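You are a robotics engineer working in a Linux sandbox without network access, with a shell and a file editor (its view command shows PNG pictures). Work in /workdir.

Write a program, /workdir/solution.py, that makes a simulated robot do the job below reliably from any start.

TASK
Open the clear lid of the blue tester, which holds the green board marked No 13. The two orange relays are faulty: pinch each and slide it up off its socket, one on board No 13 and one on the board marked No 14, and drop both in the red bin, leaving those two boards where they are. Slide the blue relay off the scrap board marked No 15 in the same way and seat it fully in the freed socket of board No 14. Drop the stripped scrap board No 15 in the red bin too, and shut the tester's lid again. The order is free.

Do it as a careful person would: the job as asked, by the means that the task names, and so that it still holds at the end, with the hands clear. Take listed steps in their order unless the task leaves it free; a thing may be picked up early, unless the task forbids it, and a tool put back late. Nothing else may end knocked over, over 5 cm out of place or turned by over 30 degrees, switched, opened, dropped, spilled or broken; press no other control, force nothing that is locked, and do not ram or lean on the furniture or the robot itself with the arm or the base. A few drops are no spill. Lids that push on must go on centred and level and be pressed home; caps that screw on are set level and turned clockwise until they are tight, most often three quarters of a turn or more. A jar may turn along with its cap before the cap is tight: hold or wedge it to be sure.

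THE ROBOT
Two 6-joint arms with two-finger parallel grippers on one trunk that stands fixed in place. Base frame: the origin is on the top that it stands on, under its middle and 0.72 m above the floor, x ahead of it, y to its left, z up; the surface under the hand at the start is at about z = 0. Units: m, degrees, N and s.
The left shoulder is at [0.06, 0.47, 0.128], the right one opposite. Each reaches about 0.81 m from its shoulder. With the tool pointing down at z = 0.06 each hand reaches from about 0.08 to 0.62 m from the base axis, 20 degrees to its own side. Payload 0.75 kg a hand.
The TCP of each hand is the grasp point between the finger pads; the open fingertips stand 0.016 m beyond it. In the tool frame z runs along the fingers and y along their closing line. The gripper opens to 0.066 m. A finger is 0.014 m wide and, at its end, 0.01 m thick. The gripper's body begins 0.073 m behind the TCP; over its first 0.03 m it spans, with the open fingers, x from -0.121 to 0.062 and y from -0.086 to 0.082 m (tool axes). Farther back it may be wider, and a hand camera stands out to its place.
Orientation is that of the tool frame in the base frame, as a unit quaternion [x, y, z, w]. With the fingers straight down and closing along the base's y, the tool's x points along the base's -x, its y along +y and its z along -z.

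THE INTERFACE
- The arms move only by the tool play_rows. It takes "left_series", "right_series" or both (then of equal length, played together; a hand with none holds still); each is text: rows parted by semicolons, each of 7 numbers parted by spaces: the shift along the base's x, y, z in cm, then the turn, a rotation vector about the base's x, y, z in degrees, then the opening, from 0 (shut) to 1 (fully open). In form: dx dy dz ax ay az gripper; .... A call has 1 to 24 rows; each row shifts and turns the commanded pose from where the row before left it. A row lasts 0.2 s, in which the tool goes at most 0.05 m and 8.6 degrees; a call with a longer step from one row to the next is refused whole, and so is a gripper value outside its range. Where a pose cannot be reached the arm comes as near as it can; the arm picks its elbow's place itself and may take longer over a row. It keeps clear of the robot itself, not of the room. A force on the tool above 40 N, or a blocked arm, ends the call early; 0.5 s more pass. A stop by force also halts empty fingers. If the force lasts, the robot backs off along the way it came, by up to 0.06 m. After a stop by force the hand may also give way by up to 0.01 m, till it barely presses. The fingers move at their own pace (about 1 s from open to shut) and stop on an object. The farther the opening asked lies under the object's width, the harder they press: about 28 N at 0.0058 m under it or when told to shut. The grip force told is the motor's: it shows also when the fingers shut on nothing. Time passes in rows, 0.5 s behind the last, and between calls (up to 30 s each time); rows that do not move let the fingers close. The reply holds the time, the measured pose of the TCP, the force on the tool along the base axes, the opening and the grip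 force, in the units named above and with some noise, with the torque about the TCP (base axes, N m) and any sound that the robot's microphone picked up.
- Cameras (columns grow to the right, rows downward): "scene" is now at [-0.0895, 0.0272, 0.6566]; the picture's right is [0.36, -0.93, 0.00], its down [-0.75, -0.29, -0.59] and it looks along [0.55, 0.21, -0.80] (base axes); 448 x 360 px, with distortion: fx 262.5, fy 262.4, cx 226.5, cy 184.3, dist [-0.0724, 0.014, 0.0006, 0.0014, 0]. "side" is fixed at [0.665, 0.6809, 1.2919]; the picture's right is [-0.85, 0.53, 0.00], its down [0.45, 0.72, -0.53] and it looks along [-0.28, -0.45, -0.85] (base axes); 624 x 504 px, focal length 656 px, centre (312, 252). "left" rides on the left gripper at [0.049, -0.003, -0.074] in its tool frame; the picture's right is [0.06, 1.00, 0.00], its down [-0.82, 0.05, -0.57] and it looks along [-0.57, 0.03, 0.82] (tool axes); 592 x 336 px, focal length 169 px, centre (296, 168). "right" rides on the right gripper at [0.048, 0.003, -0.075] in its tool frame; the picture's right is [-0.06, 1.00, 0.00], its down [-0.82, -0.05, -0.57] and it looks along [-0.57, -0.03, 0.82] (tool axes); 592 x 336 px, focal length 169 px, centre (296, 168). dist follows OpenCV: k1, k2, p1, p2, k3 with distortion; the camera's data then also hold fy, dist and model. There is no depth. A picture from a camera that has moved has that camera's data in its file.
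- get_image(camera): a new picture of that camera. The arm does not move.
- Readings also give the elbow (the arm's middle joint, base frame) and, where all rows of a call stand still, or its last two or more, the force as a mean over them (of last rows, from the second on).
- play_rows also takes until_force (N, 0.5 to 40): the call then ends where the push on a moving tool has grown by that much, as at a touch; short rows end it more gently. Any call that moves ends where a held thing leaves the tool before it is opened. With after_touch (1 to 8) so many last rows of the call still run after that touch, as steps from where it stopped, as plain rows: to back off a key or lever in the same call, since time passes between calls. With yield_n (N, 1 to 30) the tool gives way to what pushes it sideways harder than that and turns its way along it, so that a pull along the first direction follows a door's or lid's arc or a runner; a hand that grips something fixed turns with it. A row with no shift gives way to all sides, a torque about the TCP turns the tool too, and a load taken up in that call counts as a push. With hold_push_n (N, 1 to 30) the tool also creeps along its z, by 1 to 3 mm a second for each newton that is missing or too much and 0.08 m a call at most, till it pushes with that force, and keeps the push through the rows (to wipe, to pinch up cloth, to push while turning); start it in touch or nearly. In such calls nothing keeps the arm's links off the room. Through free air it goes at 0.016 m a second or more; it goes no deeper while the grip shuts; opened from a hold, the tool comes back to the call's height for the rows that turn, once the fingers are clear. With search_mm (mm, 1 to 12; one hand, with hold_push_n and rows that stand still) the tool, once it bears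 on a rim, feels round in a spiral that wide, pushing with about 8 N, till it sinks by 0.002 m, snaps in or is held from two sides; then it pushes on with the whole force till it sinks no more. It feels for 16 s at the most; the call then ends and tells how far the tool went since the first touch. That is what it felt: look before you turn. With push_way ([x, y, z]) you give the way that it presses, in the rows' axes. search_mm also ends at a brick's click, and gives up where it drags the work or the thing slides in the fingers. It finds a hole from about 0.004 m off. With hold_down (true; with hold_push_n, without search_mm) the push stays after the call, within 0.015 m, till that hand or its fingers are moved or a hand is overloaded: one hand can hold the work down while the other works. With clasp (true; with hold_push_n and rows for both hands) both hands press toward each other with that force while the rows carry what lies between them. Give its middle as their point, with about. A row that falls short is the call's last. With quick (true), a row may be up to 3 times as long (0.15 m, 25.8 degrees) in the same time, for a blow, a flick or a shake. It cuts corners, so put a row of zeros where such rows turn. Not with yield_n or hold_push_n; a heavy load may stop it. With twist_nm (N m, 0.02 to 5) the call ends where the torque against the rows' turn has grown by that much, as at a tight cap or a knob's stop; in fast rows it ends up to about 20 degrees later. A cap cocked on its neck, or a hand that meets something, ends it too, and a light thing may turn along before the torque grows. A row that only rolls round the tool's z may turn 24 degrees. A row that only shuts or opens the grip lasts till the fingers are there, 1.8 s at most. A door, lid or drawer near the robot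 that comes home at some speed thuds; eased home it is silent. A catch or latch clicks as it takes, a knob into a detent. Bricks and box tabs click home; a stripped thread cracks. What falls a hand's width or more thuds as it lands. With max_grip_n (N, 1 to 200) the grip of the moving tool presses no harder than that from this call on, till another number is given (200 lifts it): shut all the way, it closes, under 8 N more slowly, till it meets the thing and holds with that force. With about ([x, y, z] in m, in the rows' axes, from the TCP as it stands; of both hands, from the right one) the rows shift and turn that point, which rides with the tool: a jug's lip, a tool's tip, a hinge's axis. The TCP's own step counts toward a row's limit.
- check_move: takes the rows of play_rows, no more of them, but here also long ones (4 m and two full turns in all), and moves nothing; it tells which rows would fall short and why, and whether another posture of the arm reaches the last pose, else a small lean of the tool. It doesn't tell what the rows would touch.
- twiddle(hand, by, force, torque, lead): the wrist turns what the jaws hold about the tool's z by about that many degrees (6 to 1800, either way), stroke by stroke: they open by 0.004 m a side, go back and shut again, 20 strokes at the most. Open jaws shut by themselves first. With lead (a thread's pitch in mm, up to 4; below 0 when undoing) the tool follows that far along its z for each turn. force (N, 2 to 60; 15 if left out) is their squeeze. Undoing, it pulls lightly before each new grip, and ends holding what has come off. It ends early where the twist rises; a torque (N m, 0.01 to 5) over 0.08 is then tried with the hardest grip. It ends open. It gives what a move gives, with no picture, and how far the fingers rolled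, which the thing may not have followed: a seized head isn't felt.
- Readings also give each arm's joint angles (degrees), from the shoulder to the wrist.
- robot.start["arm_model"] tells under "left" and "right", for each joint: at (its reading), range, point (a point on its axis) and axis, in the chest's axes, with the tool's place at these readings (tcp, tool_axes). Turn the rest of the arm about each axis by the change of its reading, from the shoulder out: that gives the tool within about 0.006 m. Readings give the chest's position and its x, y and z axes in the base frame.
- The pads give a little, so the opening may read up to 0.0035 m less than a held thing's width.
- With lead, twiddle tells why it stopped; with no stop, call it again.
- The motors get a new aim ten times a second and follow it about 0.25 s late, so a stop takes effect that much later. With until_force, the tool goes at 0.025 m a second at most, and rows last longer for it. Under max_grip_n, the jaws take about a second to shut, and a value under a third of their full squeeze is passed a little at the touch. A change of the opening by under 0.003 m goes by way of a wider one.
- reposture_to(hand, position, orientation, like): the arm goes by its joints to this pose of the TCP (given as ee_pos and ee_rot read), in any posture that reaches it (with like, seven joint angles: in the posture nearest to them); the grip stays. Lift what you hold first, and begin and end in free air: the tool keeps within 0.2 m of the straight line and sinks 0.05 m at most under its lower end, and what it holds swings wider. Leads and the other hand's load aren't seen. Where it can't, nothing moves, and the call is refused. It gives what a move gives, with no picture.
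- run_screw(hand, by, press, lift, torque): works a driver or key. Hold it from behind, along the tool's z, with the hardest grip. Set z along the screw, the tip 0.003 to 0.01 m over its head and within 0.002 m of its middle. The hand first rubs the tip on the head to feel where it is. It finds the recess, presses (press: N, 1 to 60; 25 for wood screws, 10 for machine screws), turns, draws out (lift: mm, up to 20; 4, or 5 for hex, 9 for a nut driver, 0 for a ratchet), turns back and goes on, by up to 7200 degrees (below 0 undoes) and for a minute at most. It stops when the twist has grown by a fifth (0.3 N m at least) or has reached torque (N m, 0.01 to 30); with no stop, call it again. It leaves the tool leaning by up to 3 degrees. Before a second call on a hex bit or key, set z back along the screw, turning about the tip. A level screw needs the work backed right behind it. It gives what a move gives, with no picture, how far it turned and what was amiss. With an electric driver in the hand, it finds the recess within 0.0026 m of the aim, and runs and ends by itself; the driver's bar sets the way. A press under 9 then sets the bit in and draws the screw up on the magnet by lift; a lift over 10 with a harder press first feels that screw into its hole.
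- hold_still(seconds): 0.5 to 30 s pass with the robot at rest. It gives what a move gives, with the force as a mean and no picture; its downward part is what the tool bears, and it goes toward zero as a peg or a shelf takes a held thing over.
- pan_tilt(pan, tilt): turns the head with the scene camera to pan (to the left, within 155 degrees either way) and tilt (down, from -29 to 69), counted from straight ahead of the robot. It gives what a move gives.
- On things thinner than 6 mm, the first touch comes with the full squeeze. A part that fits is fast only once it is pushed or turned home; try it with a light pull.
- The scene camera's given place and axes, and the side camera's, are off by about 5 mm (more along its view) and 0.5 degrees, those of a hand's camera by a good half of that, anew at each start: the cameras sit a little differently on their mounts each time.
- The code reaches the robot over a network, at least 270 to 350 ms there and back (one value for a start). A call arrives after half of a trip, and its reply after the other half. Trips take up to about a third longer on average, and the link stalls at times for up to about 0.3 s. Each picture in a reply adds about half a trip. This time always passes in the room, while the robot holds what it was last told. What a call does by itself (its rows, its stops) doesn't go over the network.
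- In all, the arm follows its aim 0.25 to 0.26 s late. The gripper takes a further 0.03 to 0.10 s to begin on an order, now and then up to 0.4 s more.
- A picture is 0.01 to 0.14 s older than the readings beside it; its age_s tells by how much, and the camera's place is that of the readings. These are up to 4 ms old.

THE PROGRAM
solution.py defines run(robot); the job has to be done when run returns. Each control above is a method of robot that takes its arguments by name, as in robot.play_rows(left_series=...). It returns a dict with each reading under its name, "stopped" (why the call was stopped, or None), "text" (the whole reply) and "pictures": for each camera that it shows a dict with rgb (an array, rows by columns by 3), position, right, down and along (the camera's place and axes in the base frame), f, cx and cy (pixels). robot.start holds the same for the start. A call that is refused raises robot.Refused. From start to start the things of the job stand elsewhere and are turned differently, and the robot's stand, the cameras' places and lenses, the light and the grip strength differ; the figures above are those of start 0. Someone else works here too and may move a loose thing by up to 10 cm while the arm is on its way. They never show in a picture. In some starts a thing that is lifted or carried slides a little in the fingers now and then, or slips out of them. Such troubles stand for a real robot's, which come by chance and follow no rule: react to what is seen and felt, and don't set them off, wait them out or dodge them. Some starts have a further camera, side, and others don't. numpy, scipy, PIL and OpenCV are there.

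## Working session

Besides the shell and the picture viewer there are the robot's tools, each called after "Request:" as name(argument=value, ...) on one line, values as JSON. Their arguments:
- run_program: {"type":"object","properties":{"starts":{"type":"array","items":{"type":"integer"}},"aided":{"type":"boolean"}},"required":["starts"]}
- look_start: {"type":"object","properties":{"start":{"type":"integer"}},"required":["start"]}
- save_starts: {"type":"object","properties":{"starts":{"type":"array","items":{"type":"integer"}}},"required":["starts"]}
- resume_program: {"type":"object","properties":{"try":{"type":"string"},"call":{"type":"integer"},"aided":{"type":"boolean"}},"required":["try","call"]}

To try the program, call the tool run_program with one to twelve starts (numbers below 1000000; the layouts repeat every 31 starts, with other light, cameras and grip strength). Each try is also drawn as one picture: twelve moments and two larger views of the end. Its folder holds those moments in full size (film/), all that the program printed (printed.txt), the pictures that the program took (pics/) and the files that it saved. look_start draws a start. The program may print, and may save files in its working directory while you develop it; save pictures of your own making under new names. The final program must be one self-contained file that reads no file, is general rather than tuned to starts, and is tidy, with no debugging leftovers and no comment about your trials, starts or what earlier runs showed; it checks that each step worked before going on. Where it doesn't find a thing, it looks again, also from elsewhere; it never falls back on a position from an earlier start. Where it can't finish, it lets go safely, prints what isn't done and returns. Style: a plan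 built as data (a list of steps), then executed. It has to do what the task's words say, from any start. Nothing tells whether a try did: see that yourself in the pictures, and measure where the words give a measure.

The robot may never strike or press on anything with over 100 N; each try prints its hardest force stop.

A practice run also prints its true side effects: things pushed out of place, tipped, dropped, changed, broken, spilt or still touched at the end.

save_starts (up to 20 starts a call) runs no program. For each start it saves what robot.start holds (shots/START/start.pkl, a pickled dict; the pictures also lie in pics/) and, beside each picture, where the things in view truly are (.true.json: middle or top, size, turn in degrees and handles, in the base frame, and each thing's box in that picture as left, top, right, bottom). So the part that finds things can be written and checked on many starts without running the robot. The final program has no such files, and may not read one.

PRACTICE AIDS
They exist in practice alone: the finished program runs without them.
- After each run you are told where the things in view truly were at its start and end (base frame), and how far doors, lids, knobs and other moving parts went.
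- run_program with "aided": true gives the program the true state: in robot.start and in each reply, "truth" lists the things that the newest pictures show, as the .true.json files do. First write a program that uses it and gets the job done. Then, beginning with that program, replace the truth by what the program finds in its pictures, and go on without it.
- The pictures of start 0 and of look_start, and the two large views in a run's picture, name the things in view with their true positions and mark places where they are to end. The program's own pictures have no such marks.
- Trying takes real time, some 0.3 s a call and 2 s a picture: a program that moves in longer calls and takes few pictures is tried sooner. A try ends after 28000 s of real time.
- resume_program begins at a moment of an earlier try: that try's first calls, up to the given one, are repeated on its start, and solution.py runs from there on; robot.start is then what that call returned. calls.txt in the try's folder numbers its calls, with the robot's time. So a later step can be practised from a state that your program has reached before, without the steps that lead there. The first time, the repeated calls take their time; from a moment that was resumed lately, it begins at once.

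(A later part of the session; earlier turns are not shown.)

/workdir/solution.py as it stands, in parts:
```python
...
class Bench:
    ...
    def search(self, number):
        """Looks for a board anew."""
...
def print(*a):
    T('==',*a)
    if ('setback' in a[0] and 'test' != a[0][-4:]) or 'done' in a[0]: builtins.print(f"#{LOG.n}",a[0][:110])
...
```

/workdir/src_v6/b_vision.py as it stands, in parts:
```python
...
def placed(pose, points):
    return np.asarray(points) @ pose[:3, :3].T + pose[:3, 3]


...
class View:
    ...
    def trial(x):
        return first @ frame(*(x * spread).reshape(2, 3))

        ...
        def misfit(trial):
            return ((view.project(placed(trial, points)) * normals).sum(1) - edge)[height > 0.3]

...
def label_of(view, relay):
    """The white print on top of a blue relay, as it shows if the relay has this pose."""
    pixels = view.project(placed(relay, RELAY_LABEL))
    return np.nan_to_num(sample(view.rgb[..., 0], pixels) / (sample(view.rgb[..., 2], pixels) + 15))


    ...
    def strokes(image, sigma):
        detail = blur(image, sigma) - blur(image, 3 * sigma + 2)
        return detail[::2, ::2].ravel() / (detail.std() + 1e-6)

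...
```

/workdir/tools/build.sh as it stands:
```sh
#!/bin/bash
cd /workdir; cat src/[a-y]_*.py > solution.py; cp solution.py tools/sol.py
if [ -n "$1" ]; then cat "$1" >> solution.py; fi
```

Request:
run_program(starts=[101,108,126], aided=true)

```text
start 101: the program ran to its end; ended at 342 s after 138 calls; force stops 0; side effects: none; picture: runs/048_start101/film.png
truly, at the start (base frame, m): tester lid middle [0.386, 0.47, 0.089], turned to -0.0 degrees (shut 0.0, open 85.0); relay middle [0.392, 0.522, 0.069], turned -90.0 degrees; reject bin middle [0.358, 0.017, 0.063], turned 94.0 degrees; relay middle [0.222, 0.252, 0.017], turned -90.0 degrees; relay middle [0.382, 0.252, 0.017], turned -90.0 degrees; relay socket of board No 14 top [0.222, 0.252, 0.002], turned -90.0 degrees; circuit board middle [0.38, 0.2, 0.01], turned -90.0 degrees; lid middle [0.43, -0.42, 0.236], turned -90.0 degrees; tester power switch middle [0.267, 0.385, 0.071], turned to 0.0 degrees (shut 0.0, open 90.0); deionised water bottle middle [0.43, -0.42, 0.122], turned -90.0 degrees; tester start button middle [0.267, 0.435, 0.061], slid to -0.0 (shut 0.0, open 0.004); antistatic brush middle [0.27, -0.45, 0.018], turned -90.0 degrees; circuit board middle [0.39, 0.47, 0.062], turned -90.0 degrees; board tester middle [0.355, 0.47, 0.035], turned -90.0 degrees; circuit board middle [0.435, -0.61, 0.064], turned -90.0 degrees; spare gripper jaw middle [0.26, -0.36, 0.006], turned -90.0 degrees
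truly, at the end (base frame, m): tester lid middle [0.386, 0.47, 0.089], turned to -0.0 degrees (shut 0.0, open 85.0); relay middle [0.392, 0.522, 0.069], turned -90.0 degrees; reject bin middle [0.358, 0.017, 0.063], turned 94.0 degrees; relay middle [0.294, 0.035, 0.019], turned -93.0 degrees; relay middle [0.224, 0.251, 0.017], turned -90.0 degrees; relay socket of board No 14 top [0.223, 0.251, 0.002], turned -90.0 degrees; circuit board middle [0.38, 0.201, 0.01], turned -90.0 degrees; lid middle [0.43, -0.42, 0.236], turned -90.0 degrees; tester power switch middle [0.267, 0.385, 0.071], turned to 0.0 degrees (shut 0.0, open 90.0); deionised water bottle middle [0.43, -0.42, 0.122], turned -90.0 degrees; tester start button middle [0.267, 0.435, 0.061], slid to -0.0 (shut 0.0, open 0.004); antistatic brush middle [0.27, -0.45, 0.018], turned -90.0 degrees; circuit board middle [0.221, 0.199, 0.01], turned -90.0 degrees; circuit board middle [0.435, -0.61, 0.064], turned -90.0 degrees; spare gripper jaw middle [0.26, -0.36, 0.006], turned -90.0 degrees; circuit board middle [0.39, 0.47, 0.062], turned -90.0 degrees
truly, parts that move: tester lid turns from 0 (shut) to 85 (open) degrees: -0 at the start, -0 to -0 on the way, -0 at the end; tester power switch turns from 0 (shut) to 90 (open) degrees: 0 at the start, 0 to 0 on the way, 0 at the end; tester start button slides from 0 (shut) to 4 (open) mm: -0 at the start, -0 to -0 on the way, -0 at the end
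#59 LAID [([0.294, 0.035, 0.019], -93.0, 0), ([0.138, 0.337, 0.015], -178.0, 0)]
#73 forced cramped
#138 All done.

start 108: the program ran to its end; ended at 368 s after 160 calls; force stops 0; side effects: none; picture: runs/048_start108/film.png
truly, at the start (base frame, m): tester lid middle [0.386, 0.42, 0.089], turned to -0.0 degrees (shut 0.0, open 85.0); relay middle [0.392, 0.472, 0.069], turned -90.0 degrees; reject bin middle [0.309, -0.065, 0.063], turned -96.0 degrees; relay middle [0.222, 0.202, 0.017], turned -90.0 degrees; relay middle [0.382, 0.202, 0.017], turned -90.0 degrees; relay socket of board No 14 top [0.222, 0.202, 0.002], turned -90.0 degrees; circuit board middle [0.38, 0.15, 0.01], turned -90.0 degrees; lid middle [0.43, -0.47, 0.236], turned -90.0 degrees; tester power switch middle [0.267, 0.335, 0.071], turned to 0.0 degrees (shut 0.0, open 90.0); deionised water bottle middle [0.43, -0.47, 0.122], turned -90.0 degrees; tester start button middle [0.267, 0.385, 0.061], slid to -0.0 (shut 0.0, open 0.004); circuit board middle [0.39, 0.42, 0.062], turned -90.0 degrees; antistatic brush middle [0.27, -0.5, 0.018], turned -90.0 degrees; board tester middle [0.355, 0.42, 0.035], turned -90.0 degrees; spare gripper jaw middle [0.26, -0.41, 0.006], turned -90.0 degrees; circuit board middle [0.435, -0.66, 0.064], turned -90.0 degrees
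truly, at the end (base frame, m): tester lid middle [0.386, 0.42, 0.089], turned to -0.0 degrees (shut 0.0, open 85.0); relay middle [0.392, 0.472, 0.069], turned -90.0 degrees; reject bin middle [0.309, -0.065, 0.063], turned -96.0 degrees; relay middle [0.26, -0.058, 0.019], turned -93.0 degrees; relay middle [0.224, 0.201, 0.017], turned -91.0 degrees; relay socket of board No 14 top [0.223, 0.201, 0.002], turned -90.0 degrees; circuit board middle [0.38, 0.15, 0.01], turned -90.0 degrees; lid middle [0.43, -0.47, 0.236], turned -90.0 degrees; tester power switch middle [0.267, 0.335, 0.071], turned to 0.0 degrees (shut 0.0, open 90.0); tester start button middle [0.267, 0.385, 0.061], slid to -0.0 (shut 0.0, open 0.004); deionised water bottle middle [0.43, -0.47, 0.122], turned -90.0 degrees; antistatic brush middle [0.27, -0.5, 0.018], turned -90.0 degrees; circuit board middle [0.39, 0.42, 0.062], turned -90.0 degrees; board tester middle [0.355, 0.42, 0.035], turned -90.0 degrees; spare gripper jaw middle [0.26, -0.41, 0.006], turned -90.0 degrees; circuit board middle [0.221, 0.149, 0.01], turned -90.0 degrees
truly, parts that move: tester lid turns from 0 (shut) to 85 (open) degrees: -0 at the start, -0 to -0 on the way, -0 at the end; tester power switch turns from 0 (shut) to 90 (open) degrees: 0 at the start, 0 to 0 on the way, 0 at the end; tester start button slides from 0 (shut) to 4 (open) mm: -0 at the start, -0 to -0 on the way, -0 at the end
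#61 LAID [([0.304, 0.269, 0.015], 0.0, 0)]
#75 forced cramped
#87   setback: stopped in row 15 (left hand): the held thing left the tool; the commanded pose is now the measured
#112   setback: the blue relay is no longer where it was seen
#160 All done.

start 126: the program ran to its end; ended at 370 s after 147 calls; force stops 0; side effects: none; picture: runs/048_start126/film.png
truly, at the start (base frame, m): tester lid middle [0.386, 0.37, 0.089], turned to -0.0 degrees (shut 0.0, open 85.0); relay middle [0.392, 0.422, 0.069], turned -90.0 degrees; reject bin middle [0.406, -0.095, 0.063], turned 85.0 degrees; relay middle [0.222, 0.152, 0.017], turned -90.0 degrees; relay middle [0.382, 0.152, 0.017], turned -90.0 degrees; relay socket of board No 14 top [0.222, 0.152, 0.002], turned -90.0 degrees; circuit board middle [0.38, 0.1, 0.01], turned -90.0 degrees; lid middle [0.43, -0.52, 0.236], turned -90.0 degrees; deionised water bottle middle [0.43, -0.52, 0.122], turned -90.0 degrees; tester start button middle [0.267, 0.335, 0.061], slid to -0.0 (shut 0.0, open 0.004); tester power switch middle [0.267, 0.285, 0.071], turned to 0.0 degrees (shut 0.0, open 90.0); circuit board middle [0.39, 0.37, 0.062], turned -90.0 degrees; antistatic brush middle [0.27, -0.55, 0.018], turned -90.0 degrees; spare gripper jaw middle [0.26, -0.46, 0.006], turned -90.0 degrees; board tester middle [0.355, 0.37, 0.035], turned -90.0 degrees; stock bin middle [0.315, -0.295, 0.063], turned -90.0 degrees
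truly, at the end (base frame, m): tester lid middle [0.386, 0.37, 0.089], turned to -0.0 degrees (shut 0.0, open 85.0); relay middle [0.392, 0.422, 0.069], turned -90.0 degrees; reject bin middle [0.406, -0.095, 0.063], turned 85.0 degrees; relay middle [0.398, -0.07, 0.019], turned -3.0 degrees; relay middle [0.222, 0.154, 0.017], turned -89.0 degrees; relay socket of board No 14 top [0.221, 0.154, 0.002], turned -90.0 degrees; circuit board middle [0.381, 0.105, 0.01], turned -88.0 degrees; lid middle [0.43, -0.52, 0.236], turned -90.0 degrees; tester power switch middle [0.267, 0.285, 0.071], turned to 0.0 degrees (shut 0.0, open 90.0); tester start button middle [0.267, 0.335, 0.061], slid to -0.0 (shut 0.0, open 0.004); deionised water bottle middle [0.43, -0.52, 0.122], turned -90.0 degrees; circuit board middle [0.39, 0.37, 0.062], turned -90.0 degrees; board tester middle [0.355, 0.37, 0.035], turned -90.0 degrees; antistatic brush middle [0.27, -0.55, 0.018], turned -90.0 degrees; spare gripper jaw middle [0.26, -0.46, 0.006], turned -90.0 degrees; stock bin middle [0.315, -0.295, 0.063], turned -90.0 degrees
truly, parts that move: tester lid turns from 0 (shut) to 85 (open) degrees: -0 at the start, -0 to -0 on the way, -0 at the end; tester start button slides from 0 (shut) to 4 (open) mm: -0 at the start, -0 to -0 on the way, -0 at the end; tester power switch turns from 0 (shut) to 90 (open) degrees: 0 at the start, 0 to 0 on the way, 0 at the end; loader magazine door turns from 0 (shut) to 90 (open) degrees: 0 at the start, 0 to 0 on the way, 0 at the end
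#61 LAID [([0.424, 0.003, 0.016], -5.0, 2)]
#78 forced cramped
#147 All done.
```

```bash
cd /workdir && tools/build.sh && python3 -m py_compile solution.py && wc solution.py && awk 'length>120' solution.py | wc -l && md5sum solution.py && python3 - <<'EOF'
import ast,re
src=open('/workdir/solution.py').read()
t=ast.parse(src)
names=set()
for n in ast.walk(t):
    if isinstance(n,(ast.FunctionDef,ast.ClassDef)): names.add(n.name)
    if isinstance(n,ast.Name) and isinstance(n.ctx,ast.Store): names.add(n.id)
    if isinstance(n,ast.Attribute) and isinstance(n.ctx,ast.Store): names.add(n.attr)
    if isinstance(n,ast.alias): names.add(n.asname or n.name)
    if isinstance(n,ast.arg): names.add(n.arg)
print([n for n in sorted(names) if len(re.findall(r'\b'+n+r'\b',src))<2])
print([l for l in src.split('\n') if re.search(r'open\(|truth|imwrite|pickle|\bstart [0-9]|trial|TODO',l)])
EOF
rm -rf src_v7 && cp -r src src_v7 && cat src/b_vision.py
```

```text
 1438  8135 69155 solution.py
0
f64ea83e3688aeaaa0325c3dab09bdc7  solution.py
[]
['    def trial(x):', '        error = misfit(trial(x)) / scale', '        slope = np.array([misfit(trial(x + 1e-3 * axis)) / scale - error for axis in np.eye(6)]) / 1e-3', '    return trial(x)', '        def misfit(trial):', '            return ((view.project(placed(trial, points)) * normals).sum(1) - edge)[height > 0.3]', '        pose = adjust(pose, lambda trial: strokes(label_of(view, trial), sigma) - wanted,']

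# ---------------------------------------------------------------- geometry

inv = np.linalg.inv
norm = np.linalg.norm


def frame(shift=(0, 0, 0), turn=(0, 0, 0)):
    """The pose with this shift and this rotation vector."""
    pose = np.eye(4)
    pose[:3, :3] = cv2.Rodrigues(np.radians(np.array(turn, float)))[0]
    pose[:3, 3] = shift
    return pose


def placed(pose, points):
    return np.asarray(points) @ pose[:3, :3].T + pose[:3, 3]


def turn_of(pose):
    return Rotation.from_matrix(pose[:3, :3]).as_rotvec(degrees=True)


def heading(pose):
    return np.degrees(np.arctan2(pose[1, 0], pose[0, 0]))


def moved(pose, shift):
    """The pose shifted along the base's axes."""
    return frame(shift) @ pose


def turned(pose, turn, pivot):
    """The pose turned about a point by a rotation vector in the base's axes."""
    return frame(pivot, turn) @ moved(pose, -pivot)


def pointing(place, lean=0, spin=0):
    """A tool pose with the fingers down; lean tips the wrist toward +x and spin turns the jaws from y."""
    return frame(place, (0, lean, 0)) @ frame(turn=(0, 0, spin)) @ frame(turn=(0, 180, 0))


def backed(tool, distance):
    return tool @ frame((0, 0, -distance))


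def tilt_of(pose):
    return np.degrees(np.arccos(np.clip(pose[2, 2], -1, 1)))


def at_height(points, z):
    return np.column_stack([points, np.full(len(points), z)])


def apart(pose, other):
    """The distance and the angle between two poses."""
    return norm((pose - other)[:3, 3]), norm(turn_of(pose @ inv(other)))


def between(poses, step):
    """Poses at most a step apart on the straight way through these, without the first."""
    for here, goal in zip(poses, poses[1:]):
        shift, turn = (goal - here)[:3, 3], turn_of(goal @ inv(here))
        count = int(max(norm(shift) / step, norm(turn) / min(8, 200 * step))) + 1
        for share in np.arange(1, count + 1) / count:
            yield frame(here[:3, 3] + share * shift, share * turn) @ moved(here, -here[:3, 3])


def lattice(*boxes):
    """Points that fill these boxes."""
    sides = [[np.linspace(low, high, int((high - low) / 0.013) + 2) for low, high in zip(*box)] for box in boxes]
    return np.array([point for side in sides for point in itertools.product(*side)])


def crowding(points, blocks):
    """By how much these points fall short of the margin, summed over blocks: (pose, box)."""
    total = 0.0
    for pose, (low, high) in blocks:
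        local = placed(inv(pose), points)
        total += max(0.0, MARGIN - np.maximum(low - local, local - high).max(1).min())
    return total


# ---------------------------------------------------------------- vision

def blur(image, sigma):
    return cv2.GaussianBlur(image, (0, 0), sigma)


def tint(rgb, colour):
    """How strongly each pixel has this colour, whatever its brightness: above 0 where it has."""
    r, g, b = np.moveaxis(rgb, -1, 0)
    excess = {"green": np.minimum(g - r, 2.5 * (g - b)) - 0.08 * g,
              "red": r - np.maximum(g, b) - 3 * np.abs(g - b) - 0.15 * r,
              "orange": np.minimum(np.maximum(0.48 * r - b, 0.71 * r - g), 3 * np.minimum(r - g, g - b) - 0.33 * r),
              "blue": b - g - 0.22 * b}[colour]
    return excess / (rgb.max(-1) + 20)


class View:
    """A picture, freed of its colour cast, together with the pose of the camera that took it."""

    def __init__(self, picture):
        rgb = picture["rgb"].astype(np.float32)
        greys = rgb[(np.ptp(rgb, axis=-1) < 0.35 * rgb.max(-1)) & (rgb.max(-1) < 245)]
        self.rgb = rgb / np.median(greys / greys.mean(1, keepdims=True), 0)
        self.focal = np.array([picture["f"], picture.get("fy", picture["f"])])
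        self.centre = np.array([picture["cx"], picture["cy"]]) - 0.5
        self.dist = np.array(picture.get("dist", np.zeros(5)), float)
        axes = np.column_stack([picture["right"], picture["down"], picture["along"]])
        self.camera = frame(picture["position"], Rotation.from_matrix(axes).as_rotvec(degrees=True))

    def project(self, points):
        """The pixels (column, row) at which these points show."""
        local = placed(inv(self.camera), points)
        x, y = np.moveaxis(local[..., :2] / np.maximum(local[..., 2:], 1e-3), -1, 0)
        if self.dist.any():
            k1, k2, p1, p2, k3 = self.dist
            r = np.minimum(x * x + y * y, 2.5)
            gain = 1 + r * (k1 + r * (k2 + r * k3))
            x, y = (x * gain + 2 * p1 * x * y + p2 * (r + 2 * x * x),
                    y * gain + 2 * p2 * x * y + p1 * (r + 2 * y * y))
        return np.stack([x, y], -1) * self.focal + self.centre

    def on_level(self, pixel, z):
        """The point at height z that shows at this pixel."""
        lens = np.array([[self.focal[0], 0, self.centre[0]], [0, self.focal[1], self.centre[1]], [0, 0, 1]])
        ray = cv2.undistortPoints(np.array([[pixel]], float), lens, self.dist)
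        ray = self.camera[:3, :3] @ np.append(ray, 1)
        return self.camera[:3, 3] + ray * (z - self.camera[2, 3]) / min(ray[2], -1e-3)

    def flat(self, plane, half, step):
        """The picture redrawn on a plane's xy, and the place in that plane of each cell."""
        cells = np.stack(np.meshgrid(*(np.arange(-h, h, step) for h in half), [0.0], indexing="ij"), -1)[:, :, 0]
        pixels = self.project(placed(plane, cells)).clip(-9, 9999).astype(np.float32)
        return cv2.remap(self.rgb, pixels, None, cv2.INTER_CUBIC).clip(0, 255), cells[..., :2]


def sample(image, pixels):
    return map_coordinates(image, [pixels[..., 1], pixels[..., 0]], float, order=1, cval=np.nan)


def adjust(pose, misfit, spread, scale, first):
    """The pose that makes most of misfit(pose) small, held to the first guess by spread (m, degrees)."""
    def trial(x):
        return first @ frame(*(x * spread).reshape(2, 3))

    offset = inv(first) @ pose
    x = np.r_[offset[:3, 3], turn_of(offset)] / spread
    for _ in range(5):
        error = misfit(trial(x)) / scale
        slope = np.array([misfit(trial(x + 1e-3 * axis)) / scale - error for axis in np.eye(6)]) / 1e-3
        weighted = slope / (1 + error ** 2)
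        x -= np.linalg.solve(weighted @ slope.T + np.eye(6), weighted @ error + x)
    return trial(x)


def bright_spots(image, cells, size):
    """Where round bright spots of this radius lie on green, strongest first."""
    step = cells[0, 1, 1] - cells[0, 0, 1]
    s = blur(image[..., 0], 0.7 * size / step) - blur(image[..., 0], 1.6 * size / step)
    around = blur(image, 4 * size / step)
    peak = (s == cv2.dilate(s, np.ones((7, 7)))) & (s > 1.5) & (around[..., 1] > around[..., 0] + 8)
    i, j = np.nonzero(np.pad(peak[1:-1, 1:-1], 1))
    gi, gj = (s[i + 1, j] - s[i - 1, j]) / 2, (s[i, j + 1] - s[i, j - 1]) / 2
    ii, jj = s[i + 1, j] + s[i - 1, j] - 2 * s[i, j], s[i, j + 1] + s[i, j - 1] - 2 * s[i, j]
    ij = (s[i + 1, j + 1] + s[i - 1, j - 1] - s[i + 1, j - 1] - s[i - 1, j + 1]) / 4
    det = ii * jj - ij ** 2
    spots = cells[i, j] - step * np.column_stack([jj * gi - ij * gj, ii * gj - ij * gi]) / (det[:, None] + 1e-9)
    is_round = det > 0.15 * (ii + jj) ** 2
    return spots[is_round][np.argsort(-s[i, j][is_round])]


def likely_layings(spots, reach, turn):
    """The shifts, turns and scales that lay most of a board's dots on these spots."""
    weight = 1 / np.sqrt(cKDTree(spots).query_ball_point(spots, 0.006, return_length=True))
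    edges = np.arange(-reach, reach, 0.0007)
    found = []
    for angle, scale in itertools.product(np.arange(-turn, turn + 1, 2.0), np.arange(0.92, 1.09, 0.027)):
        laid = scale * BOARD_DOTS @ frame(turn=(0, 0, angle))[:2, :2].T
        gaps = (spots[:, None] - laid).reshape(-1, 2)
        bins = ((gaps + reach) / 0.0007).astype(int)
        inside = (np.abs(gaps) < reach - 0.0007).all(1)
        votes = np.bincount(bins[inside] @ (len(edges), 1), np.repeat(weight, len(laid))[inside], len(edges) ** 2)
        votes = votes.reshape(len(edges), -1).astype(np.float32)
        votes = blur(votes, 1.2) - blur(votes, 5)
        i, j = np.unravel_index(votes.argmax(), votes.shape)
        found.append((votes[i, j], edges[[i, j]] + 0.00035, angle, scale))
    return [laying[1:] for laying in sorted(found, key=lambda laying: -laying[0])[:4]]


def match_marks(view, board, first, groups, radii):
    """Fits the board's marks to the spots seen; gives its pose and the number of marks that agree."""
    for radius in radii:
        points, pixels = [], []
        for marks, seen in groups:
            if len(seen):
                marks = at_height(marks, BOARD_TOP)
                shown = view.project(placed(board, marks))
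                size = norm(view.project(placed(board, marks + (0, radius, 0))) - shown, axis=1)
                gap, nearest = cKDTree(seen).query(shown)
                points.append(marks[gap < size])
                pixels.append(seen[nearest[gap < size]])
        points, pixels = np.concatenate(points), np.concatenate(pixels)
        if len(points) < 8:
            return board, 0
        board = adjust(board, lambda pose: (view.project(placed(pose, points)) - pixels).ravel(),
                       (0.05, 0.05, 0.01, 3, 3, 20), max(0.2, 300 * radius), first)
    return board, int((norm(view.project(placed(board, points)) - pixels, axis=1) < 0.45).sum())


def fit_board(view, guess, reach=0.035, turn=12):
    """A board's pose from the dots and corner pads printed on it, or None."""
    def marks_seen(board, margin):
        top = board @ frame((0, 0, BOARD_TOP))
        image, cells = view.flat(top, BOARD_HALF + margin, 0.0003)
        dots, pads = bright_spots(image, cells, 0.00056)[:450], bright_spots(image, cells, 0.0016)[:60]
        return dots, [(marks, view.project(placed(top, at_height(spots, 0))))
                      for marks, spots in ((BOARD_DOTS, dots), (BOARD_PADS, pads))]

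    dots, groups = marks_seen(guess, reach)
    if len(dots) < 20:
        return None
    fits = []
    for shift, angle, scale in likely_layings(dots, reach, turn):
        board = guess @ frame((*shift, 0), (0, 0, angle))
        board[:3, 3] += (view.camera[:3, 3] - board[:3, 3]) * (1 - 1 / scale)
        fits.append(match_marks(view, board, board, groups, (0.002, 0.002, 0.0014, 0.001)))
    board = max(fits, key=lambda fit: fit[1])[0]
    board, count = match_marks(view, board, board, marks_seen(board, 0.003)[1], (0.001, 0.001, 0.0006))
    return board if count >= 20 else None


def silhouette(view, shape, pose):
    """The pixels that a shape (a list of convex solids) covers."""
    mask = np.zeros(view.rgb.shape[:2], np.uint8)
    for solid in shape:
        pixels = view.project(placed(pose, solid)).clip(-4000, 4000)
        cv2.fillConvexPoly(mask, cv2.convexHull(np.int32(16 * pixels)), 1, shift=4)
    return mask


def outline(view, shape, pose):
    """Points of a shape that lie on its outline in the picture, with the outward direction there."""
    points, normals = [], []
    for solid in shape:
        pixels = view.project(placed(pose, solid))
        ring = cv2.convexHull(pixels.astype(np.float32), returnPoints=False).ravel()
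        for a, b in zip(ring, np.roll(ring, -1)):
            along = pixels[b] - pixels[a]
            shares = np.linspace(0.07, 0.93, min(80, int(norm(along) / 2.5)))
            points += [solid[a] + share * (solid[b] - solid[a]) for share in shares]
            normals += [np.array([along[1], -along[0]]) / (norm(along) + 1e-9)] * len(shares)
    points, normals = np.reshape(points, (-1, 3)), np.reshape(normals, (-1, 2))
    beyond = view.project(placed(pose, points)) + 2.5 * normals
    free = sample(silhouette(view, shape, pose).astype(float), beyond) < 0.1
    return points[free], normals[free]


def fit_outline(view, score, shape, pose, spread, reaches):
    """Lays a shape's outline where score falls from 1 to 0; gives the pose and the share that fits."""
    first, share = pose, 0.0
    for reach in reaches:
        points, normals = outline(view, shape, pose)
        pixels = view.project(placed(pose, points))
        steps = np.arange(-reach - 1.5, reach + 1.6, 0.25)
        profile = sample(score, pixels[:, None] + steps[:, None] * normals[:, None])
        fall, steps = np.nan_to_num(profile[:, :-12] - profile[:, 12:]), steps[6:-6]
        if not len(points) or (fall.max(1) > 0.3).sum() < 12:
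            return pose, 0.0
        best = (fall * (1 - 0.4 * np.abs(steps) / reach)).argmax(1)
        height = fall[np.arange(len(best)), best]
        weight = np.maximum(fall - height[:, None] / 2, 0) * (np.abs(steps - steps[best, None]) < 2.5) + 1e-9
        edge = (pixels * normals).sum(1) + weight @ steps / weight.sum(1)

        def misfit(trial):
            return ((view.project(placed(trial, points)) * normals).sum(1) - edge)[height > 0.3]

        pose = adjust(pose, misfit, spread, max(0.5, reach / 5), first)
        share = (np.abs(misfit(pose)) < 1).sum() / max(20, np.isfinite(profile).all(1).sum())
    return pose, share


def coloured(view, colour):
    """A score that is 1 on this colour and 0 off it."""
    return np.clip(0.5 + tint(view.rgb, colour) / 0.25, 0, 1)


def overlap(view, score, shape, pose, patch=False):
    """How well a shape's silhouette and a patch of colour cover each other, from 0 to 1."""
    mask = silhouette(view, shape, pose) > 0
    return (mask & (score > 0.5)).sum() / max(1, (mask | patch).sum())


def grown(mask, pixels):
    return cv2.dilate(mask.astype(np.uint8), np.ones((2 * pixels + 1,) * 2)) > 0


def patches(score, least):
    """The patches of at least so many pixels where score is high, largest first: (mask, middle)."""
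    count, labels, stats, middles = cv2.connectedComponentsWithStats((score > 0.5).astype(np.uint8))
    order = sorted(range(1, count), key=lambda k: -stats[k, cv2.CC_STAT_AREA])
    return [(labels == k, middles[k]) for k in order if stats[k, cv2.CC_STAT_AREA] >= least]


FLAT = (0.1, 0.1, 1e-5, 1e-3, 1e-3, 40)


def find_bin(view):
    """The red bin's pose from a picture that shows all of it, or None."""
    score = coloured(view, "red")
    for patch, middle in patches(score, 500)[:2]:
        patch = binary_fill_holes(patch)
        guesses = [frame((*view.on_level(middle, 0.06)[:2], 0), (0, 0, yaw)) for yaw in range(0, 360, 30)]
        poses = [fit_outline(view, score, BIN, guess, FLAT, (16, 10, 6, 3, 2))[0] for guess in guesses]
        covers = [overlap(view, np.maximum(score, patch), BIN, pose, patch) for pose in poses]
        if max(covers) > 0.84:
            return poses[int(np.argmax(covers))]
    return None


def solid(score):
    """The score with its nearly convex patches filled out, over a relay's pins and print and to its pale edge."""
    score = cv2.morphologyEx(score, cv2.MORPH_CLOSE, np.ones((5, 5)))
    for patch, _ in patches(score, 100):
        hull = np.zeros(patch.shape, np.uint8)
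        cv2.fillConvexPoly(hull, cv2.convexHull(np.argwhere(patch.T)), 1)
        if patch.sum() > 0.65 * hull.sum():
            score = np.maximum(score, hull)
    return (score + cv2.dilate(score, np.ones((3, 3)))) / 2


def find_relays(view, score):
    """The poses of relays that show whole where score is high, however they lie; the likeliest first."""
    lyings = [frame(turn=(0, 0, yaw)) @ frame(turn=(0, pitch, 0)) for yaw, pitch in
              ((0, 0), (30, 0), (60, 0), (90, 0), (120, 0), (150, 0), (0, 90), (45, 90))]
    fits = []
    for (patch, middle), lying in itertools.product(patches(score, 150)[:10], lyings):
        place = view.on_level(middle, 0.03)
        size = silhouette(view, RELAY, moved(lying, place)).sum() / patch.sum()
        place += (place - view.camera[:3, 3]) * (np.sqrt(size) - 1)
        if -0.07 < place[2] < 0.14 and (np.abs(place[:2] - WORK_MIDDLE) < WORK_HALF).all():
            pose, share = fit_outline(view, score, RELAY, moved(lying, place), (0.02, 0.02, 0.02, 5, 5, 15),
                                      (10, 6, 4, 2, 2))
            cover = overlap(view, score, RELAY, pose, patch)
            if cover > 0.78:
                fits.append((cover + 0.1 * share - 0.1 * norm(pose[2, :3] - lying[2, :3]), pose))
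    return [pose for _, pose in sorted(fits, key=lambda fit: -fit[0])]


def label_of(view, relay):
    """The white print on top of a blue relay, as it shows if the relay has this pose."""
    pixels = view.project(placed(relay, RELAY_LABEL))
    return np.nan_to_num(sample(view.rgb[..., 0], pixels) / (sample(view.rgb[..., 2], pixels) + 15))


def fit_label(view, label, guess):
    """The blue relay's pose from its print as seen before, or None."""
    def strokes(image, sigma):
        detail = blur(image, sigma) - blur(image, 3 * sigma + 2)
        return detail[::2, ::2].ravel() / (detail.std() + 1e-6)

    pose = guess
    for sigma in (4, 4, 2, 1):
        wanted = strokes(label, sigma)
        pose = adjust(pose, lambda trial: strokes(label_of(view, trial), sigma) - wanted,
                      (0.005, 0.003, 0.005, 3, 10, 3), 1.0, guess)
    return pose if (strokes(label_of(view, pose), 1) * wanted).mean() > 0.7 else None


def green_places(view, plane, half=WORK_HALF):
    """Where boards seem to lie in a plane, as poses, clearest first."""
    step = 0.005
    image, cells = view.flat(plane, half, step)
    green = blur((tint(image, "green") > 0).astype(np.float32), 0.035 / step)
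    peaks = (green == cv2.dilate(green, np.ones((17, 17)))) & (green > 0.2)
    return [plane @ frame((*place, 0)) for place in cells[peaks][np.argsort(-green[peaks])]]


def lid_pose(tester, angle):
    """The frame of the lid's handle bar when the lid stands at this angle."""
    return tester @ frame(HINGE, (0, angle, 0)) @ frame(BAR - HINGE)


def fit_lid(view, tester, expected):
    """The lid's angle, from where its dark handle shows (first sought near the angle expected), or None."""
    light = np.log(view.rgb.max(-1) + 10)
    along = np.linspace(-1, 1, 21)[:, None] * (0, BAR_HALF, 0)
    angles, contrasts = np.arange(-2, 88, 0.5), []
    for angle in angles:
        bar = placed(lid_pose(tester, angle), along)
        side = np.cross(bar[0] - bar[-1], bar - view.camera[:3, 3])
        side /= norm(side, axis=1, keepdims=True)
        left, right, *core = (sample(light, view.project(bar + side * shift))
                              for shift in (-0.0058, 0.0058, -0.0025, 0, 0.0025))
        contrasts.append(np.nan_to_num(np.minimum(left, right) - np.mean(core, 0)).clip(-0.3, 0.8).mean())
    for reach in (10, 90):
        near = np.where(np.abs(angles - expected) < reach, contrasts, 0)
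        if near.max() > 0.24:
            return angles[near.argmax()]
    return None


def fit_mount(view, tool, brightness):
    """Where the hand camera truly sits on the tool, from the outline of the open fingers, or None."""
    darkness = 1 - np.clip((brightness - 50) / 90, 0, 1)
    seen, share = fit_outline(view, darkness, OPEN_FINGERS, tool, (0.005, 0.005, 0.004, 0.01, 0.01, 0.01),
                              (14, 8, 4, 2, 2))
    return inv(seen) @ view.camera if share > 0.45 else None
```

```bash
cd /workdir && python3 - <<'EOF'
import re
p='/workdir/src/b_vision.py'
s=open(p).read()
s=s.replace('def trial(x)','def posed(x)').replace('trial(x','posed(x')
s=s.replace('def misfit(trial)','def misfit(candidate)').replace('placed(trial, points)','placed(candidate, points)')
s=s.replace('lambda trial: strokes(label_of(view, trial)','lambda candidate: strokes(label_of(view, candidate)')
open(p,'w').write(s)
EOF
tools/build.sh && python3 -m py_compile solution.py && grep -c trial solution.py; awk 'length>120' solution.py | wc -l; md5sum solution.py; rm -rf src_v7 && cp -r src src_v7 && cp solution.py tools/final_v7.py
```

```text
0
0
920f681d53fad208abdae596a800d885  solution.py
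```

Request:
run_program(starts=[130,131,132,133,134,135])

```text
start 130: the program ran to its end; ended at 485 s after 188 calls; force stops 0; side effects: none; picture: runs/049_start130/film.png
truly, at the start (base frame, m): tester lid middle [0.386, 0.42, 0.089], turned to -0.0 degrees (shut 0.0, open 85.0); relay middle [0.392, 0.472, 0.069], turned -90.0 degrees; reject bin middle [0.198, -0.067, 0.063], turned 84.0 degrees; relay middle [0.222, 0.202, 0.017], turned -90.0 degrees; relay middle [0.382, 0.202, 0.017], turned -90.0 degrees; relay socket of board No 14 top [0.222, 0.202, 0.002], turned -90.0 degrees; circuit board middle [0.38, 0.15, 0.01], turned -90.0 degrees; lid middle [0.43, -0.47, 0.236], turned -90.0 degrees; deionised water bottle middle [0.43, -0.47, 0.122], turned -90.0 degrees; tester power switch middle [0.267, 0.335, 0.071], turned to 0.0 degrees (shut 0.0, open 90.0); tester start button middle [0.267, 0.385, 0.061], slid to -0.0 (shut 0.0, open 0.004); antistatic brush middle [0.27, -0.5, 0.018], turned -90.0 degrees; circuit board middle [0.39, 0.42, 0.062], turned -90.0 degrees; spare gripper jaw middle [0.26, -0.41, 0.006], turned -90.0 degrees; board tester middle [0.355, 0.42, 0.035], turned -90.0 degrees; circuit board middle [0.435, -0.66, 0.064], turned -90.0 degrees
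truly, at the end (base frame, m): tester lid middle [0.386, 0.42, 0.089], turned to -0.0 degrees (shut 0.0, open 85.0); relay middle [0.141, -0.09, 0.019], turned 128.0 degrees; reject bin middle [0.198, -0.067, 0.063], turned 84.0 degrees; relay middle [0.217, -0.121, 0.019], turned -94.0 degrees; relay middle [0.224, 0.2, 0.017], turned -90.0 degrees; relay socket of board No 14 top [0.223, 0.2, 0.002], turned -90.0 degrees; circuit board middle [0.193, -0.048, 0.037], turned 174.0 degrees; lid middle [0.43, -0.47, 0.236], turned -90.0 degrees; tester power switch middle [0.267, 0.335, 0.071], turned to 0.0 degrees (shut 0.0, open 90.0); tester start button middle [0.267, 0.385, 0.061], slid to -0.0 (shut 0.0, open 0.004); deionised water bottle middle [0.43, -0.47, 0.122], turned -90.0 degrees; antistatic brush middle [0.27, -0.5, 0.018], turned -90.0 degrees; circuit board middle [0.39, 0.421, 0.062], turned -90.0 degrees; board tester middle [0.355, 0.42, 0.035], turned -90.0 degrees; spare gripper jaw middle [0.26, -0.41, 0.006], turned -90.0 degrees; circuit board middle [0.221, 0.148, 0.01], turned -90.0 degrees
truly, parts that move: tester lid turns from 0 (shut) to 85 (open) degrees: -0 at the start, -0 to 84.1 on the way, -0 at the end; tester power switch turns from 0 (shut) to 90 (open) degrees: 0 at the start, 0 to 0 on the way, 0 at the end; tester start button slides from 0 (shut) to 4 (open) mm: -0 at the start, -0 to -0 on the way, -0 at the end
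find the boards and the bin
open the tester's lid
drop the relay of board No 13 in the bin
shut the tester's lid
see that the relay of board No 13 is in the bin
drop the relay of board No 14 in the bin
seat the blue relay on board No 14
drop board No 15 in the bin
see that the blue relay is still seated
take the hand clear
All done.

start 131: the program ran to its end; ended at 462 s after 186 calls; force stops 0; side effects: none; picture: runs/049_start131/film.png
truly, at the start (base frame, m): tester lid middle [0.386, 0.42, 0.089], turned to -0.0 degrees (shut 0.0, open 85.0); relay middle [0.392, 0.472, 0.069], turned -90.0 degrees; reject bin middle [0.221, -0.049, 0.063], turned 74.0 degrees; relay middle [0.222, 0.202, 0.017], turned -90.0 degrees; relay middle [0.382, 0.202, 0.017], turned -90.0 degrees; relay socket of board No 14 top [0.222, 0.202, 0.002], turned -90.0 degrees; circuit board middle [0.38, 0.15, 0.01], turned -90.0 degrees; lid middle [0.43, -0.47, 0.236], turned -90.0 degrees; deionised water bottle middle [0.43, -0.47, 0.122], turned -90.0 degrees; tester power switch middle [0.267, 0.335, 0.071], turned to 0.0 degrees (shut 0.0, open 90.0); antistatic brush middle [0.27, -0.5, 0.018], turned -90.0 degrees; tester start button middle [0.267, 0.385, 0.061], slid to -0.0 (shut 0.0, open 0.004); spare gripper jaw middle [0.26, -0.41, 0.006], turned -90.0 degrees; circuit board middle [0.435, -0.66, 0.064], turned -90.0 degrees; circuit board middle [0.39, 0.42, 0.062], turned -90.0 degrees; stock bin middle [0.315, -0.245, 0.063], turned -90.0 degrees
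truly, at the end (base frame, m): tester lid middle [0.386, 0.42, 0.089], turned to -0.0 degrees (shut 0.0, open 85.0); relay middle [0.17, -0.045, 0.02], turned 124.0 degrees; reject bin middle [0.22, -0.049, 0.063], turned 74.0 degrees; relay middle [0.239, -0.057, 0.019], turned -105.0 degrees; relay middle [0.22, 0.203, 0.017], turned -90.0 degrees; relay socket of board No 14 top [0.221, 0.203, 0.002], turned -90.0 degrees; circuit board middle [0.228, -0.029, 0.043], turned 164.0 degrees; lid middle [0.43, -0.47, 0.236], turned -90.0 degrees; tester power switch middle [0.267, 0.335, 0.071], turned to 0.0 degrees (shut 0.0, open 90.0); tester start button middle [0.267, 0.385, 0.061], slid to -0.0 (shut 0.0, open 0.004); deionised water bottle middle [0.43, -0.47, 0.122], turned -90.0 degrees; antistatic brush middle [0.27, -0.5, 0.018], turned -90.0 degrees; circuit board middle [0.39, 0.42, 0.062], turned -90.0 degrees; spare gripper jaw middle [0.26, -0.41, 0.006], turned -90.0 degrees; board tester middle [0.355, 0.42, 0.035], turned -90.0 degrees; circuit board middle [0.219, 0.151, 0.01], turned -90.0 degrees
truly, parts that move: tester lid turns from 0 (shut) to 85 (open) degrees: -0 at the start, -0 to 83.2 on the way, -0 at the end; tester power switch turns from 0 (shut) to 90 (open) degrees: 0 at the start, 0 to 0 on the way, 0 at the end; tester start button slides from 0 (shut) to 4 (open) mm: -0 at the start, -0 to -0 on the way, -0 at the end
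find the boards and the bin
open the tester's lid
drop the relay of board No 13 in the bin
shut the tester's lid
see that the relay of board No 13 is in the bin
drop the relay of board No 14 in the bin
seat the blue relay on board No 14
drop board No 15 in the bin
see that the blue relay is still seated
take the hand clear
All done.

start 132: the program ran to its end; ended at 429 s after 174 calls; force stops 0; side effects: none; picture: runs/049_start132/film.png
truly, at the start (base frame, m): tester lid middle [0.386, 0.47, 0.089], turned to -0.0 degrees (shut 0.0, open 85.0); relay middle [0.392, 0.522, 0.069], turned -90.0 degrees; reject bin middle [0.358, 0.017, 0.063], turned 94.0 degrees; relay middle [0.222, 0.252, 0.017], turned -90.0 degrees; relay middle [0.382, 0.252, 0.017], turned -90.0 degrees; relay socket of board No 14 top [0.222, 0.252, 0.002], turned -90.0 degrees; circuit board middle [0.38, 0.2, 0.01], turned -90.0 degrees; lid middle [0.43, -0.42, 0.236], turned -90.0 degrees; deionised water bottle middle [0.43, -0.42, 0.122], turned -90.0 degrees; circuit board middle [0.39, 0.47, 0.062], turned -90.0 degrees; tester start button middle [0.267, 0.435, 0.061], slid to -0.0 (shut 0.0, open 0.004); tester power switch middle [0.267, 0.385, 0.071], turned to 0.0 degrees (shut 0.0, open 90.0); board tester middle [0.355, 0.47, 0.035], turned -90.0 degrees; antistatic brush middle [0.27, -0.45, 0.018], turned -90.0 degrees; circuit board middle [0.435, -0.61, 0.064], turned -90.0 degrees; spare gripper jaw middle [0.26, -0.36, 0.006], turned -90.0 degrees
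truly, at the end (base frame, m): tester lid middle [0.386, 0.47, 0.089], turned to 0.0 degrees (shut 0.0, open 85.0); relay middle [0.262, 0.025, 0.029], turned -85.0 degrees; reject bin middle [0.358, 0.019, 0.063], turned 94.0 degrees; relay middle [0.371, 0.016, 0.019], turned -86.0 degrees; relay middle [0.223, 0.248, 0.017], turned -91.0 degrees; relay socket of board No 14 top [0.223, 0.249, 0.002], turned -90.0 degrees; circuit board middle [0.362, 0.04, 0.041], turned -176.0 degrees; lid middle [0.43, -0.42, 0.236], turned -90.0 degrees; tester power switch middle [0.267, 0.385, 0.071], turned to 0.0 degrees (shut 0.0, open 90.0); deionised water bottle middle [0.43, -0.42, 0.122], turned -90.0 degrees; tester start button middle [0.267, 0.435, 0.061], slid to -0.0 (shut 0.0, open 0.004); antistatic brush middle [0.27, -0.45, 0.018], turned -90.0 degrees; circuit board middle [0.22, 0.197, 0.01], turned -90.0 degrees; circuit board middle [0.435, -0.61, 0.064], turned -90.0 degrees; spare gripper jaw middle [0.26, -0.36, 0.006], turned -90.0 degrees; circuit board middle [0.39, 0.47, 0.062], turned -90.0 degrees
truly, parts that move: tester lid turns from 0 (shut) to 85 (open) degrees: -0 at the start, -0 to 83.7 on the way, 0 at the end; tester start button slides from 0 (shut) to 4 (open) mm: -0 at the start, -0 to -0 on the way, -0 at the end; tester power switch turns from 0 (shut) to 90 (open) degrees: 0 at the start, 0 to 0 on the way, 0 at the end
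find the boards and the bin
open the tester's lid
drop the relay of board No 13 in the bin
shut the tester's lid
see that the relay of board No 13 is in the bin
drop the relay of board No 14 in the bin
seat the blue relay on board No 14
drop board No 15 in the bin
see that the blue relay is still seated
take the hand clear
All done.

start 133: the program ran to its end; ended at 415 s after 170 calls; force stops 0; side effects: none; picture: runs/049_start133/film.png
truly, at the start (base frame, m): tester lid middle [0.386, 0.42, 0.089], turned to -0.0 degrees (shut 0.0, open 85.0); relay middle [0.392, 0.472, 0.069], turned -90.0 degrees; reject bin middle [0.354, -0.062, 0.063], turned 91.0 degrees; relay middle [0.222, 0.202, 0.017], turned -90.0 degrees; relay middle [0.382, 0.202, 0.017], turned -90.0 degrees; relay socket of board No 14 top [0.222, 0.202, 0.002], turned -90.0 degrees; circuit board middle [0.38, 0.15, 0.01], turned -90.0 degrees; lid middle [0.43, -0.47, 0.236], turned -90.0 degrees; tester power switch middle [0.267, 0.335, 0.071], turned to 0.0 degrees (shut 0.0, open 90.0); deionised water bottle middle [0.43, -0.47, 0.122], turned -90.0 degrees; tester start button middle [0.267, 0.385, 0.061], slid to -0.0 (shut 0.0, open 0.004); antistatic brush middle [0.27, -0.5, 0.018], turned -90.0 degrees; circuit board middle [0.39, 0.42, 0.062], turned -90.0 degrees; spare gripper jaw middle [0.26, -0.41, 0.006], turned -90.0 degrees; board tester middle [0.355, 0.42, 0.035], turned -90.0 degrees; circuit board middle [0.435, -0.66, 0.064], turned -90.0 degrees
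truly, at the end (base frame, m): tester lid middle [0.386, 0.42, 0.089], turned to -0.0 degrees (shut 0.0, open 85.0); relay middle [0.29, -0.101, 0.02], turned 94.0 degrees; reject bin middle [0.354, -0.062, 0.063], turned 91.0 degrees; relay middle [0.398, -0.05, 0.02], turned 100.0 degrees; relay middle [0.223, 0.201, 0.017], turned -90.0 degrees; relay socket of board No 14 top [0.222, 0.202, 0.002], turned -90.0 degrees; circuit board middle [0.352, -0.066, 0.046], turned 180.0 degrees; lid middle [0.43, -0.47, 0.236], turned -90.0 degrees; tester power switch middle [0.267, 0.335, 0.071], turned to 0.0 degrees (shut 0.0, open 90.0); tester start button middle [0.267, 0.385, 0.061], slid to -0.0 (shut 0.0, open 0.004); deionised water bottle middle [0.43, -0.47, 0.122], turned -90.0 degrees; antistatic brush middle [0.27, -0.5, 0.018], turned -90.0 degrees; circuit board middle [0.39, 0.42, 0.062], turned -90.0 degrees; board tester middle [0.355, 0.42, 0.035], turned -90.0 degrees; spare gripper jaw middle [0.26, -0.41, 0.006], turned -90.0 degrees; circuit board middle [0.22, 0.15, 0.01], turned -90.0 degrees
truly, parts that move: tester lid turns from 0 (shut) to 85 (open) degrees: -0 at the start, -0 to 83.3 on the way, -0 at the end; tester power switch turns from 0 (shut) to 90 (open) degrees: 0 at the start, 0 to 0 on the way, 0 at the end; tester start button slides from 0 (shut) to 4 (open) mm: -0 at the start, -0 to -0 on the way, -0 at the end; loader magazine door turns from 0 (shut) to 90 (open) degrees: 0 at the start, 0 to 0 on the way, 0 at the end
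find the boards and the bin
open the tester's lid
drop the relay of board No 13 in the bin
shut the tester's lid
see that the relay of board No 13 is in the bin
drop the relay of board No 14 in the bin
seat the blue relay on board No 14
drop board No 15 in the bin
see that the blue relay is still seated
take the hand clear
All done.

start 134: the program ran to its end; ended at 416 s after 164 calls; force stops 0; side effects: none; picture: runs/049_start134/film.png
truly, at the start (base frame, m): tester lid middle [0.386, 0.42, 0.089], turned to -0.0 degrees (shut 0.0, open 85.0); relay middle [0.392, 0.472, 0.069], turned -90.0 degrees; reject bin middle [0.252, -0.057, 0.063], turned 90.0 degrees; relay middle [0.222, 0.202, 0.017], turned -90.0 degrees; relay middle [0.382, 0.202, 0.017], turned -90.0 degrees; relay socket of board No 14 top [0.222, 0.202, 0.002], turned -90.0 degrees; circuit board middle [0.38, 0.15, 0.01], turned -90.0 degrees; lid middle [0.43, -0.47, 0.236], turned -90.0 degrees; deionised water bottle middle [0.43, -0.47, 0.122], turned -90.0 degrees; tester power switch middle [0.267, 0.335, 0.071], turned to 0.0 degrees (shut 0.0, open 90.0); antistatic brush middle [0.27, -0.5, 0.018], turned -90.0 degrees; tester start button middle [0.267, 0.385, 0.061], slid to -0.0 (shut 0.0, open 0.004); spare gripper jaw middle [0.26, -0.41, 0.006], turned -90.0 degrees; circuit board middle [0.39, 0.42, 0.062], turned -90.0 degrees; circuit board middle [0.435, -0.66, 0.064], turned -90.0 degrees; board tester middle [0.355, 0.42, 0.035], turned -90.0 degrees
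truly, at the end (base frame, m): tester lid middle [0.386, 0.42, 0.089], turned to -0.0 degrees (shut 0.0, open 85.0); relay middle [0.185, -0.057, 0.029], turned -65.0 degrees; reject bin middle [0.252, -0.057, 0.063], turned 90.0 degrees; relay middle [0.273, -0.077, 0.019], turned -81.0 degrees; relay middle [0.222, 0.2, 0.017], turned -90.0 degrees; relay socket of board No 14 top [0.223, 0.2, 0.002], turned -90.0 degrees; circuit board middle [0.269, -0.042, 0.047], turned -180.0 degrees; lid middle [0.43, -0.47, 0.236], turned -90.0 degrees; tester power switch middle [0.267, 0.335, 0.071], turned to 0.0 degrees (shut 0.0, open 90.0); tester start button middle [0.267, 0.385, 0.061], slid to -0.0 (shut 0.0, open 0.004); deionised water bottle middle [0.43, -0.47, 0.122], turned -90.0 degrees; antistatic brush middle [0.27, -0.5, 0.018], turned -90.0 degrees; circuit board middle [0.39, 0.42, 0.062], turned -90.0 degrees; board tester middle [0.355, 0.42, 0.035], turned -90.0 degrees; spare gripper jaw middle [0.26, -0.41, 0.006], turned -90.0 degrees; circuit board middle [0.22, 0.149, 0.01], turned -90.0 degrees
truly, parts that move: tester lid turns from 0 (shut) to 85 (open) degrees: -0 at the start, -0 to 83.5 on the way, -0 at the end; tester power switch turns from 0 (shut) to 90 (open) degrees: 0 at the start, 0 to 0 on the way, 0 at the end; tester start button slides from 0 (shut) to 4 (open) mm: -0 at the start, -0 to -0 on the way, -0 at the end
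find the boards and the bin
open the tester's lid
drop the relay of board No 13 in the bin
shut the tester's lid
see that the relay of board No 13 is in the bin
drop the relay of board No 14 in the bin
seat the blue relay on board No 14
drop board No 15 in the bin
see that the blue relay is still seated
take the hand clear
All done.

start 135: the program ran to its end; ended at 487 s after 192 calls; force stops 0; side effects: none; picture: runs/049_start135/film.png
truly, at the start (base frame, m): tester lid middle [0.386, 0.42, 0.089], turned to -0.0 degrees (shut 0.0, open 85.0); relay middle [0.392, 0.472, 0.069], turned -90.0 degrees; reject bin middle [0.407, -0.046, 0.063], turned 74.0 degrees; relay middle [0.222, 0.202, 0.017], turned -90.0 degrees; relay middle [0.382, 0.202, 0.017], turned -90.0 degrees; relay socket of board No 14 top [0.222, 0.202, 0.002], turned -90.0 degrees; circuit board middle [0.38, 0.15, 0.01], turned -90.0 degrees; lid middle [0.43, -0.47, 0.236], turned -90.0 degrees; deionised water bottle middle [0.43, -0.47, 0.122], turned -90.0 degrees; tester power switch middle [0.267, 0.335, 0.071], turned to 0.0 degrees (shut 0.0, open 90.0); tester start button middle [0.267, 0.385, 0.061], slid to -0.0 (shut 0.0, open 0.004); circuit board middle [0.39, 0.42, 0.062], turned -90.0 degrees; board tester middle [0.355, 0.42, 0.035], turned -90.0 degrees; antistatic brush middle [0.27, -0.5, 0.018], turned -90.0 degrees; spare gripper jaw middle [0.26, -0.41, 0.006], turned -90.0 degrees; circuit board middle [0.435, -0.66, 0.064], turned -90.0 degrees
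truly, at the end (base frame, m): tester lid middle [0.386, 0.42, 0.089], turned to -0.0 degrees (shut 0.0, open 85.0); relay middle [0.322, -0.057, 0.02], turned 149.0 degrees; reject bin middle [0.408, -0.043, 0.063], turned 74.0 degrees; relay middle [0.494, -0.029, 0.019], turned 101.0 degrees; relay middle [0.223, 0.2, 0.017], turned -90.0 degrees; relay socket of board No 14 top [0.222, 0.201, 0.002], turned -90.0 degrees; circuit board middle [0.406, -0.051, 0.045], turned 163.0 degrees; lid middle [0.43, -0.47, 0.236], turned -90.0 degrees; tester power switch middle [0.267, 0.335, 0.071], turned to 0.0 degrees (shut 0.0, open 90.0); tester start button middle [0.267, 0.385, 0.061], slid to -0.0 (shut 0.0, open 0.004); deionised water bottle middle [0.43, -0.47, 0.122], turned -90.0 degrees; antistatic brush middle [0.27, -0.5, 0.018], turned -90.0 degrees; circuit board middle [0.39, 0.419, 0.062], turned -90.0 degrees; board tester middle [0.355, 0.42, 0.035], turned -90.0 degrees; spare gripper jaw middle [0.26, -0.41, 0.006], turned -90.0 degrees; circuit board middle [0.22, 0.149, 0.01], turned -90.0 degrees
truly, parts that move: tester lid turns from 0 (shut) to 85 (open) degrees: -0 at the start, -0 to 83 on the way, -0 at the end; tester power switch turns from 0 (shut) to 90 (open) degrees: 0 at the start, 0 to 0 on the way, 0 at the end; tester start button slides from 0 (shut) to 4 (open) mm: -0 at the start, -0 to -0 on the way, -0 at the end; loader magazine door turns from 0 (shut) to 90 (open) degrees: 0 at the start, 0 to 0 on the way, 0 at the end
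find the boards and the bin
open the tester's lid
drop the relay of board No 13 in the bin
shut the tester's lid
see that the relay of board No 13 is in the bin
drop the relay of board No 14 in the bin
seat the blue relay on board No 14
drop board No 15 in the bin
  setback: stopped in row 16 (left hand): the held thing left the tool; the commanded pose is now the measured one
see that the blue relay is still seated
take the hand clear
All done.
```

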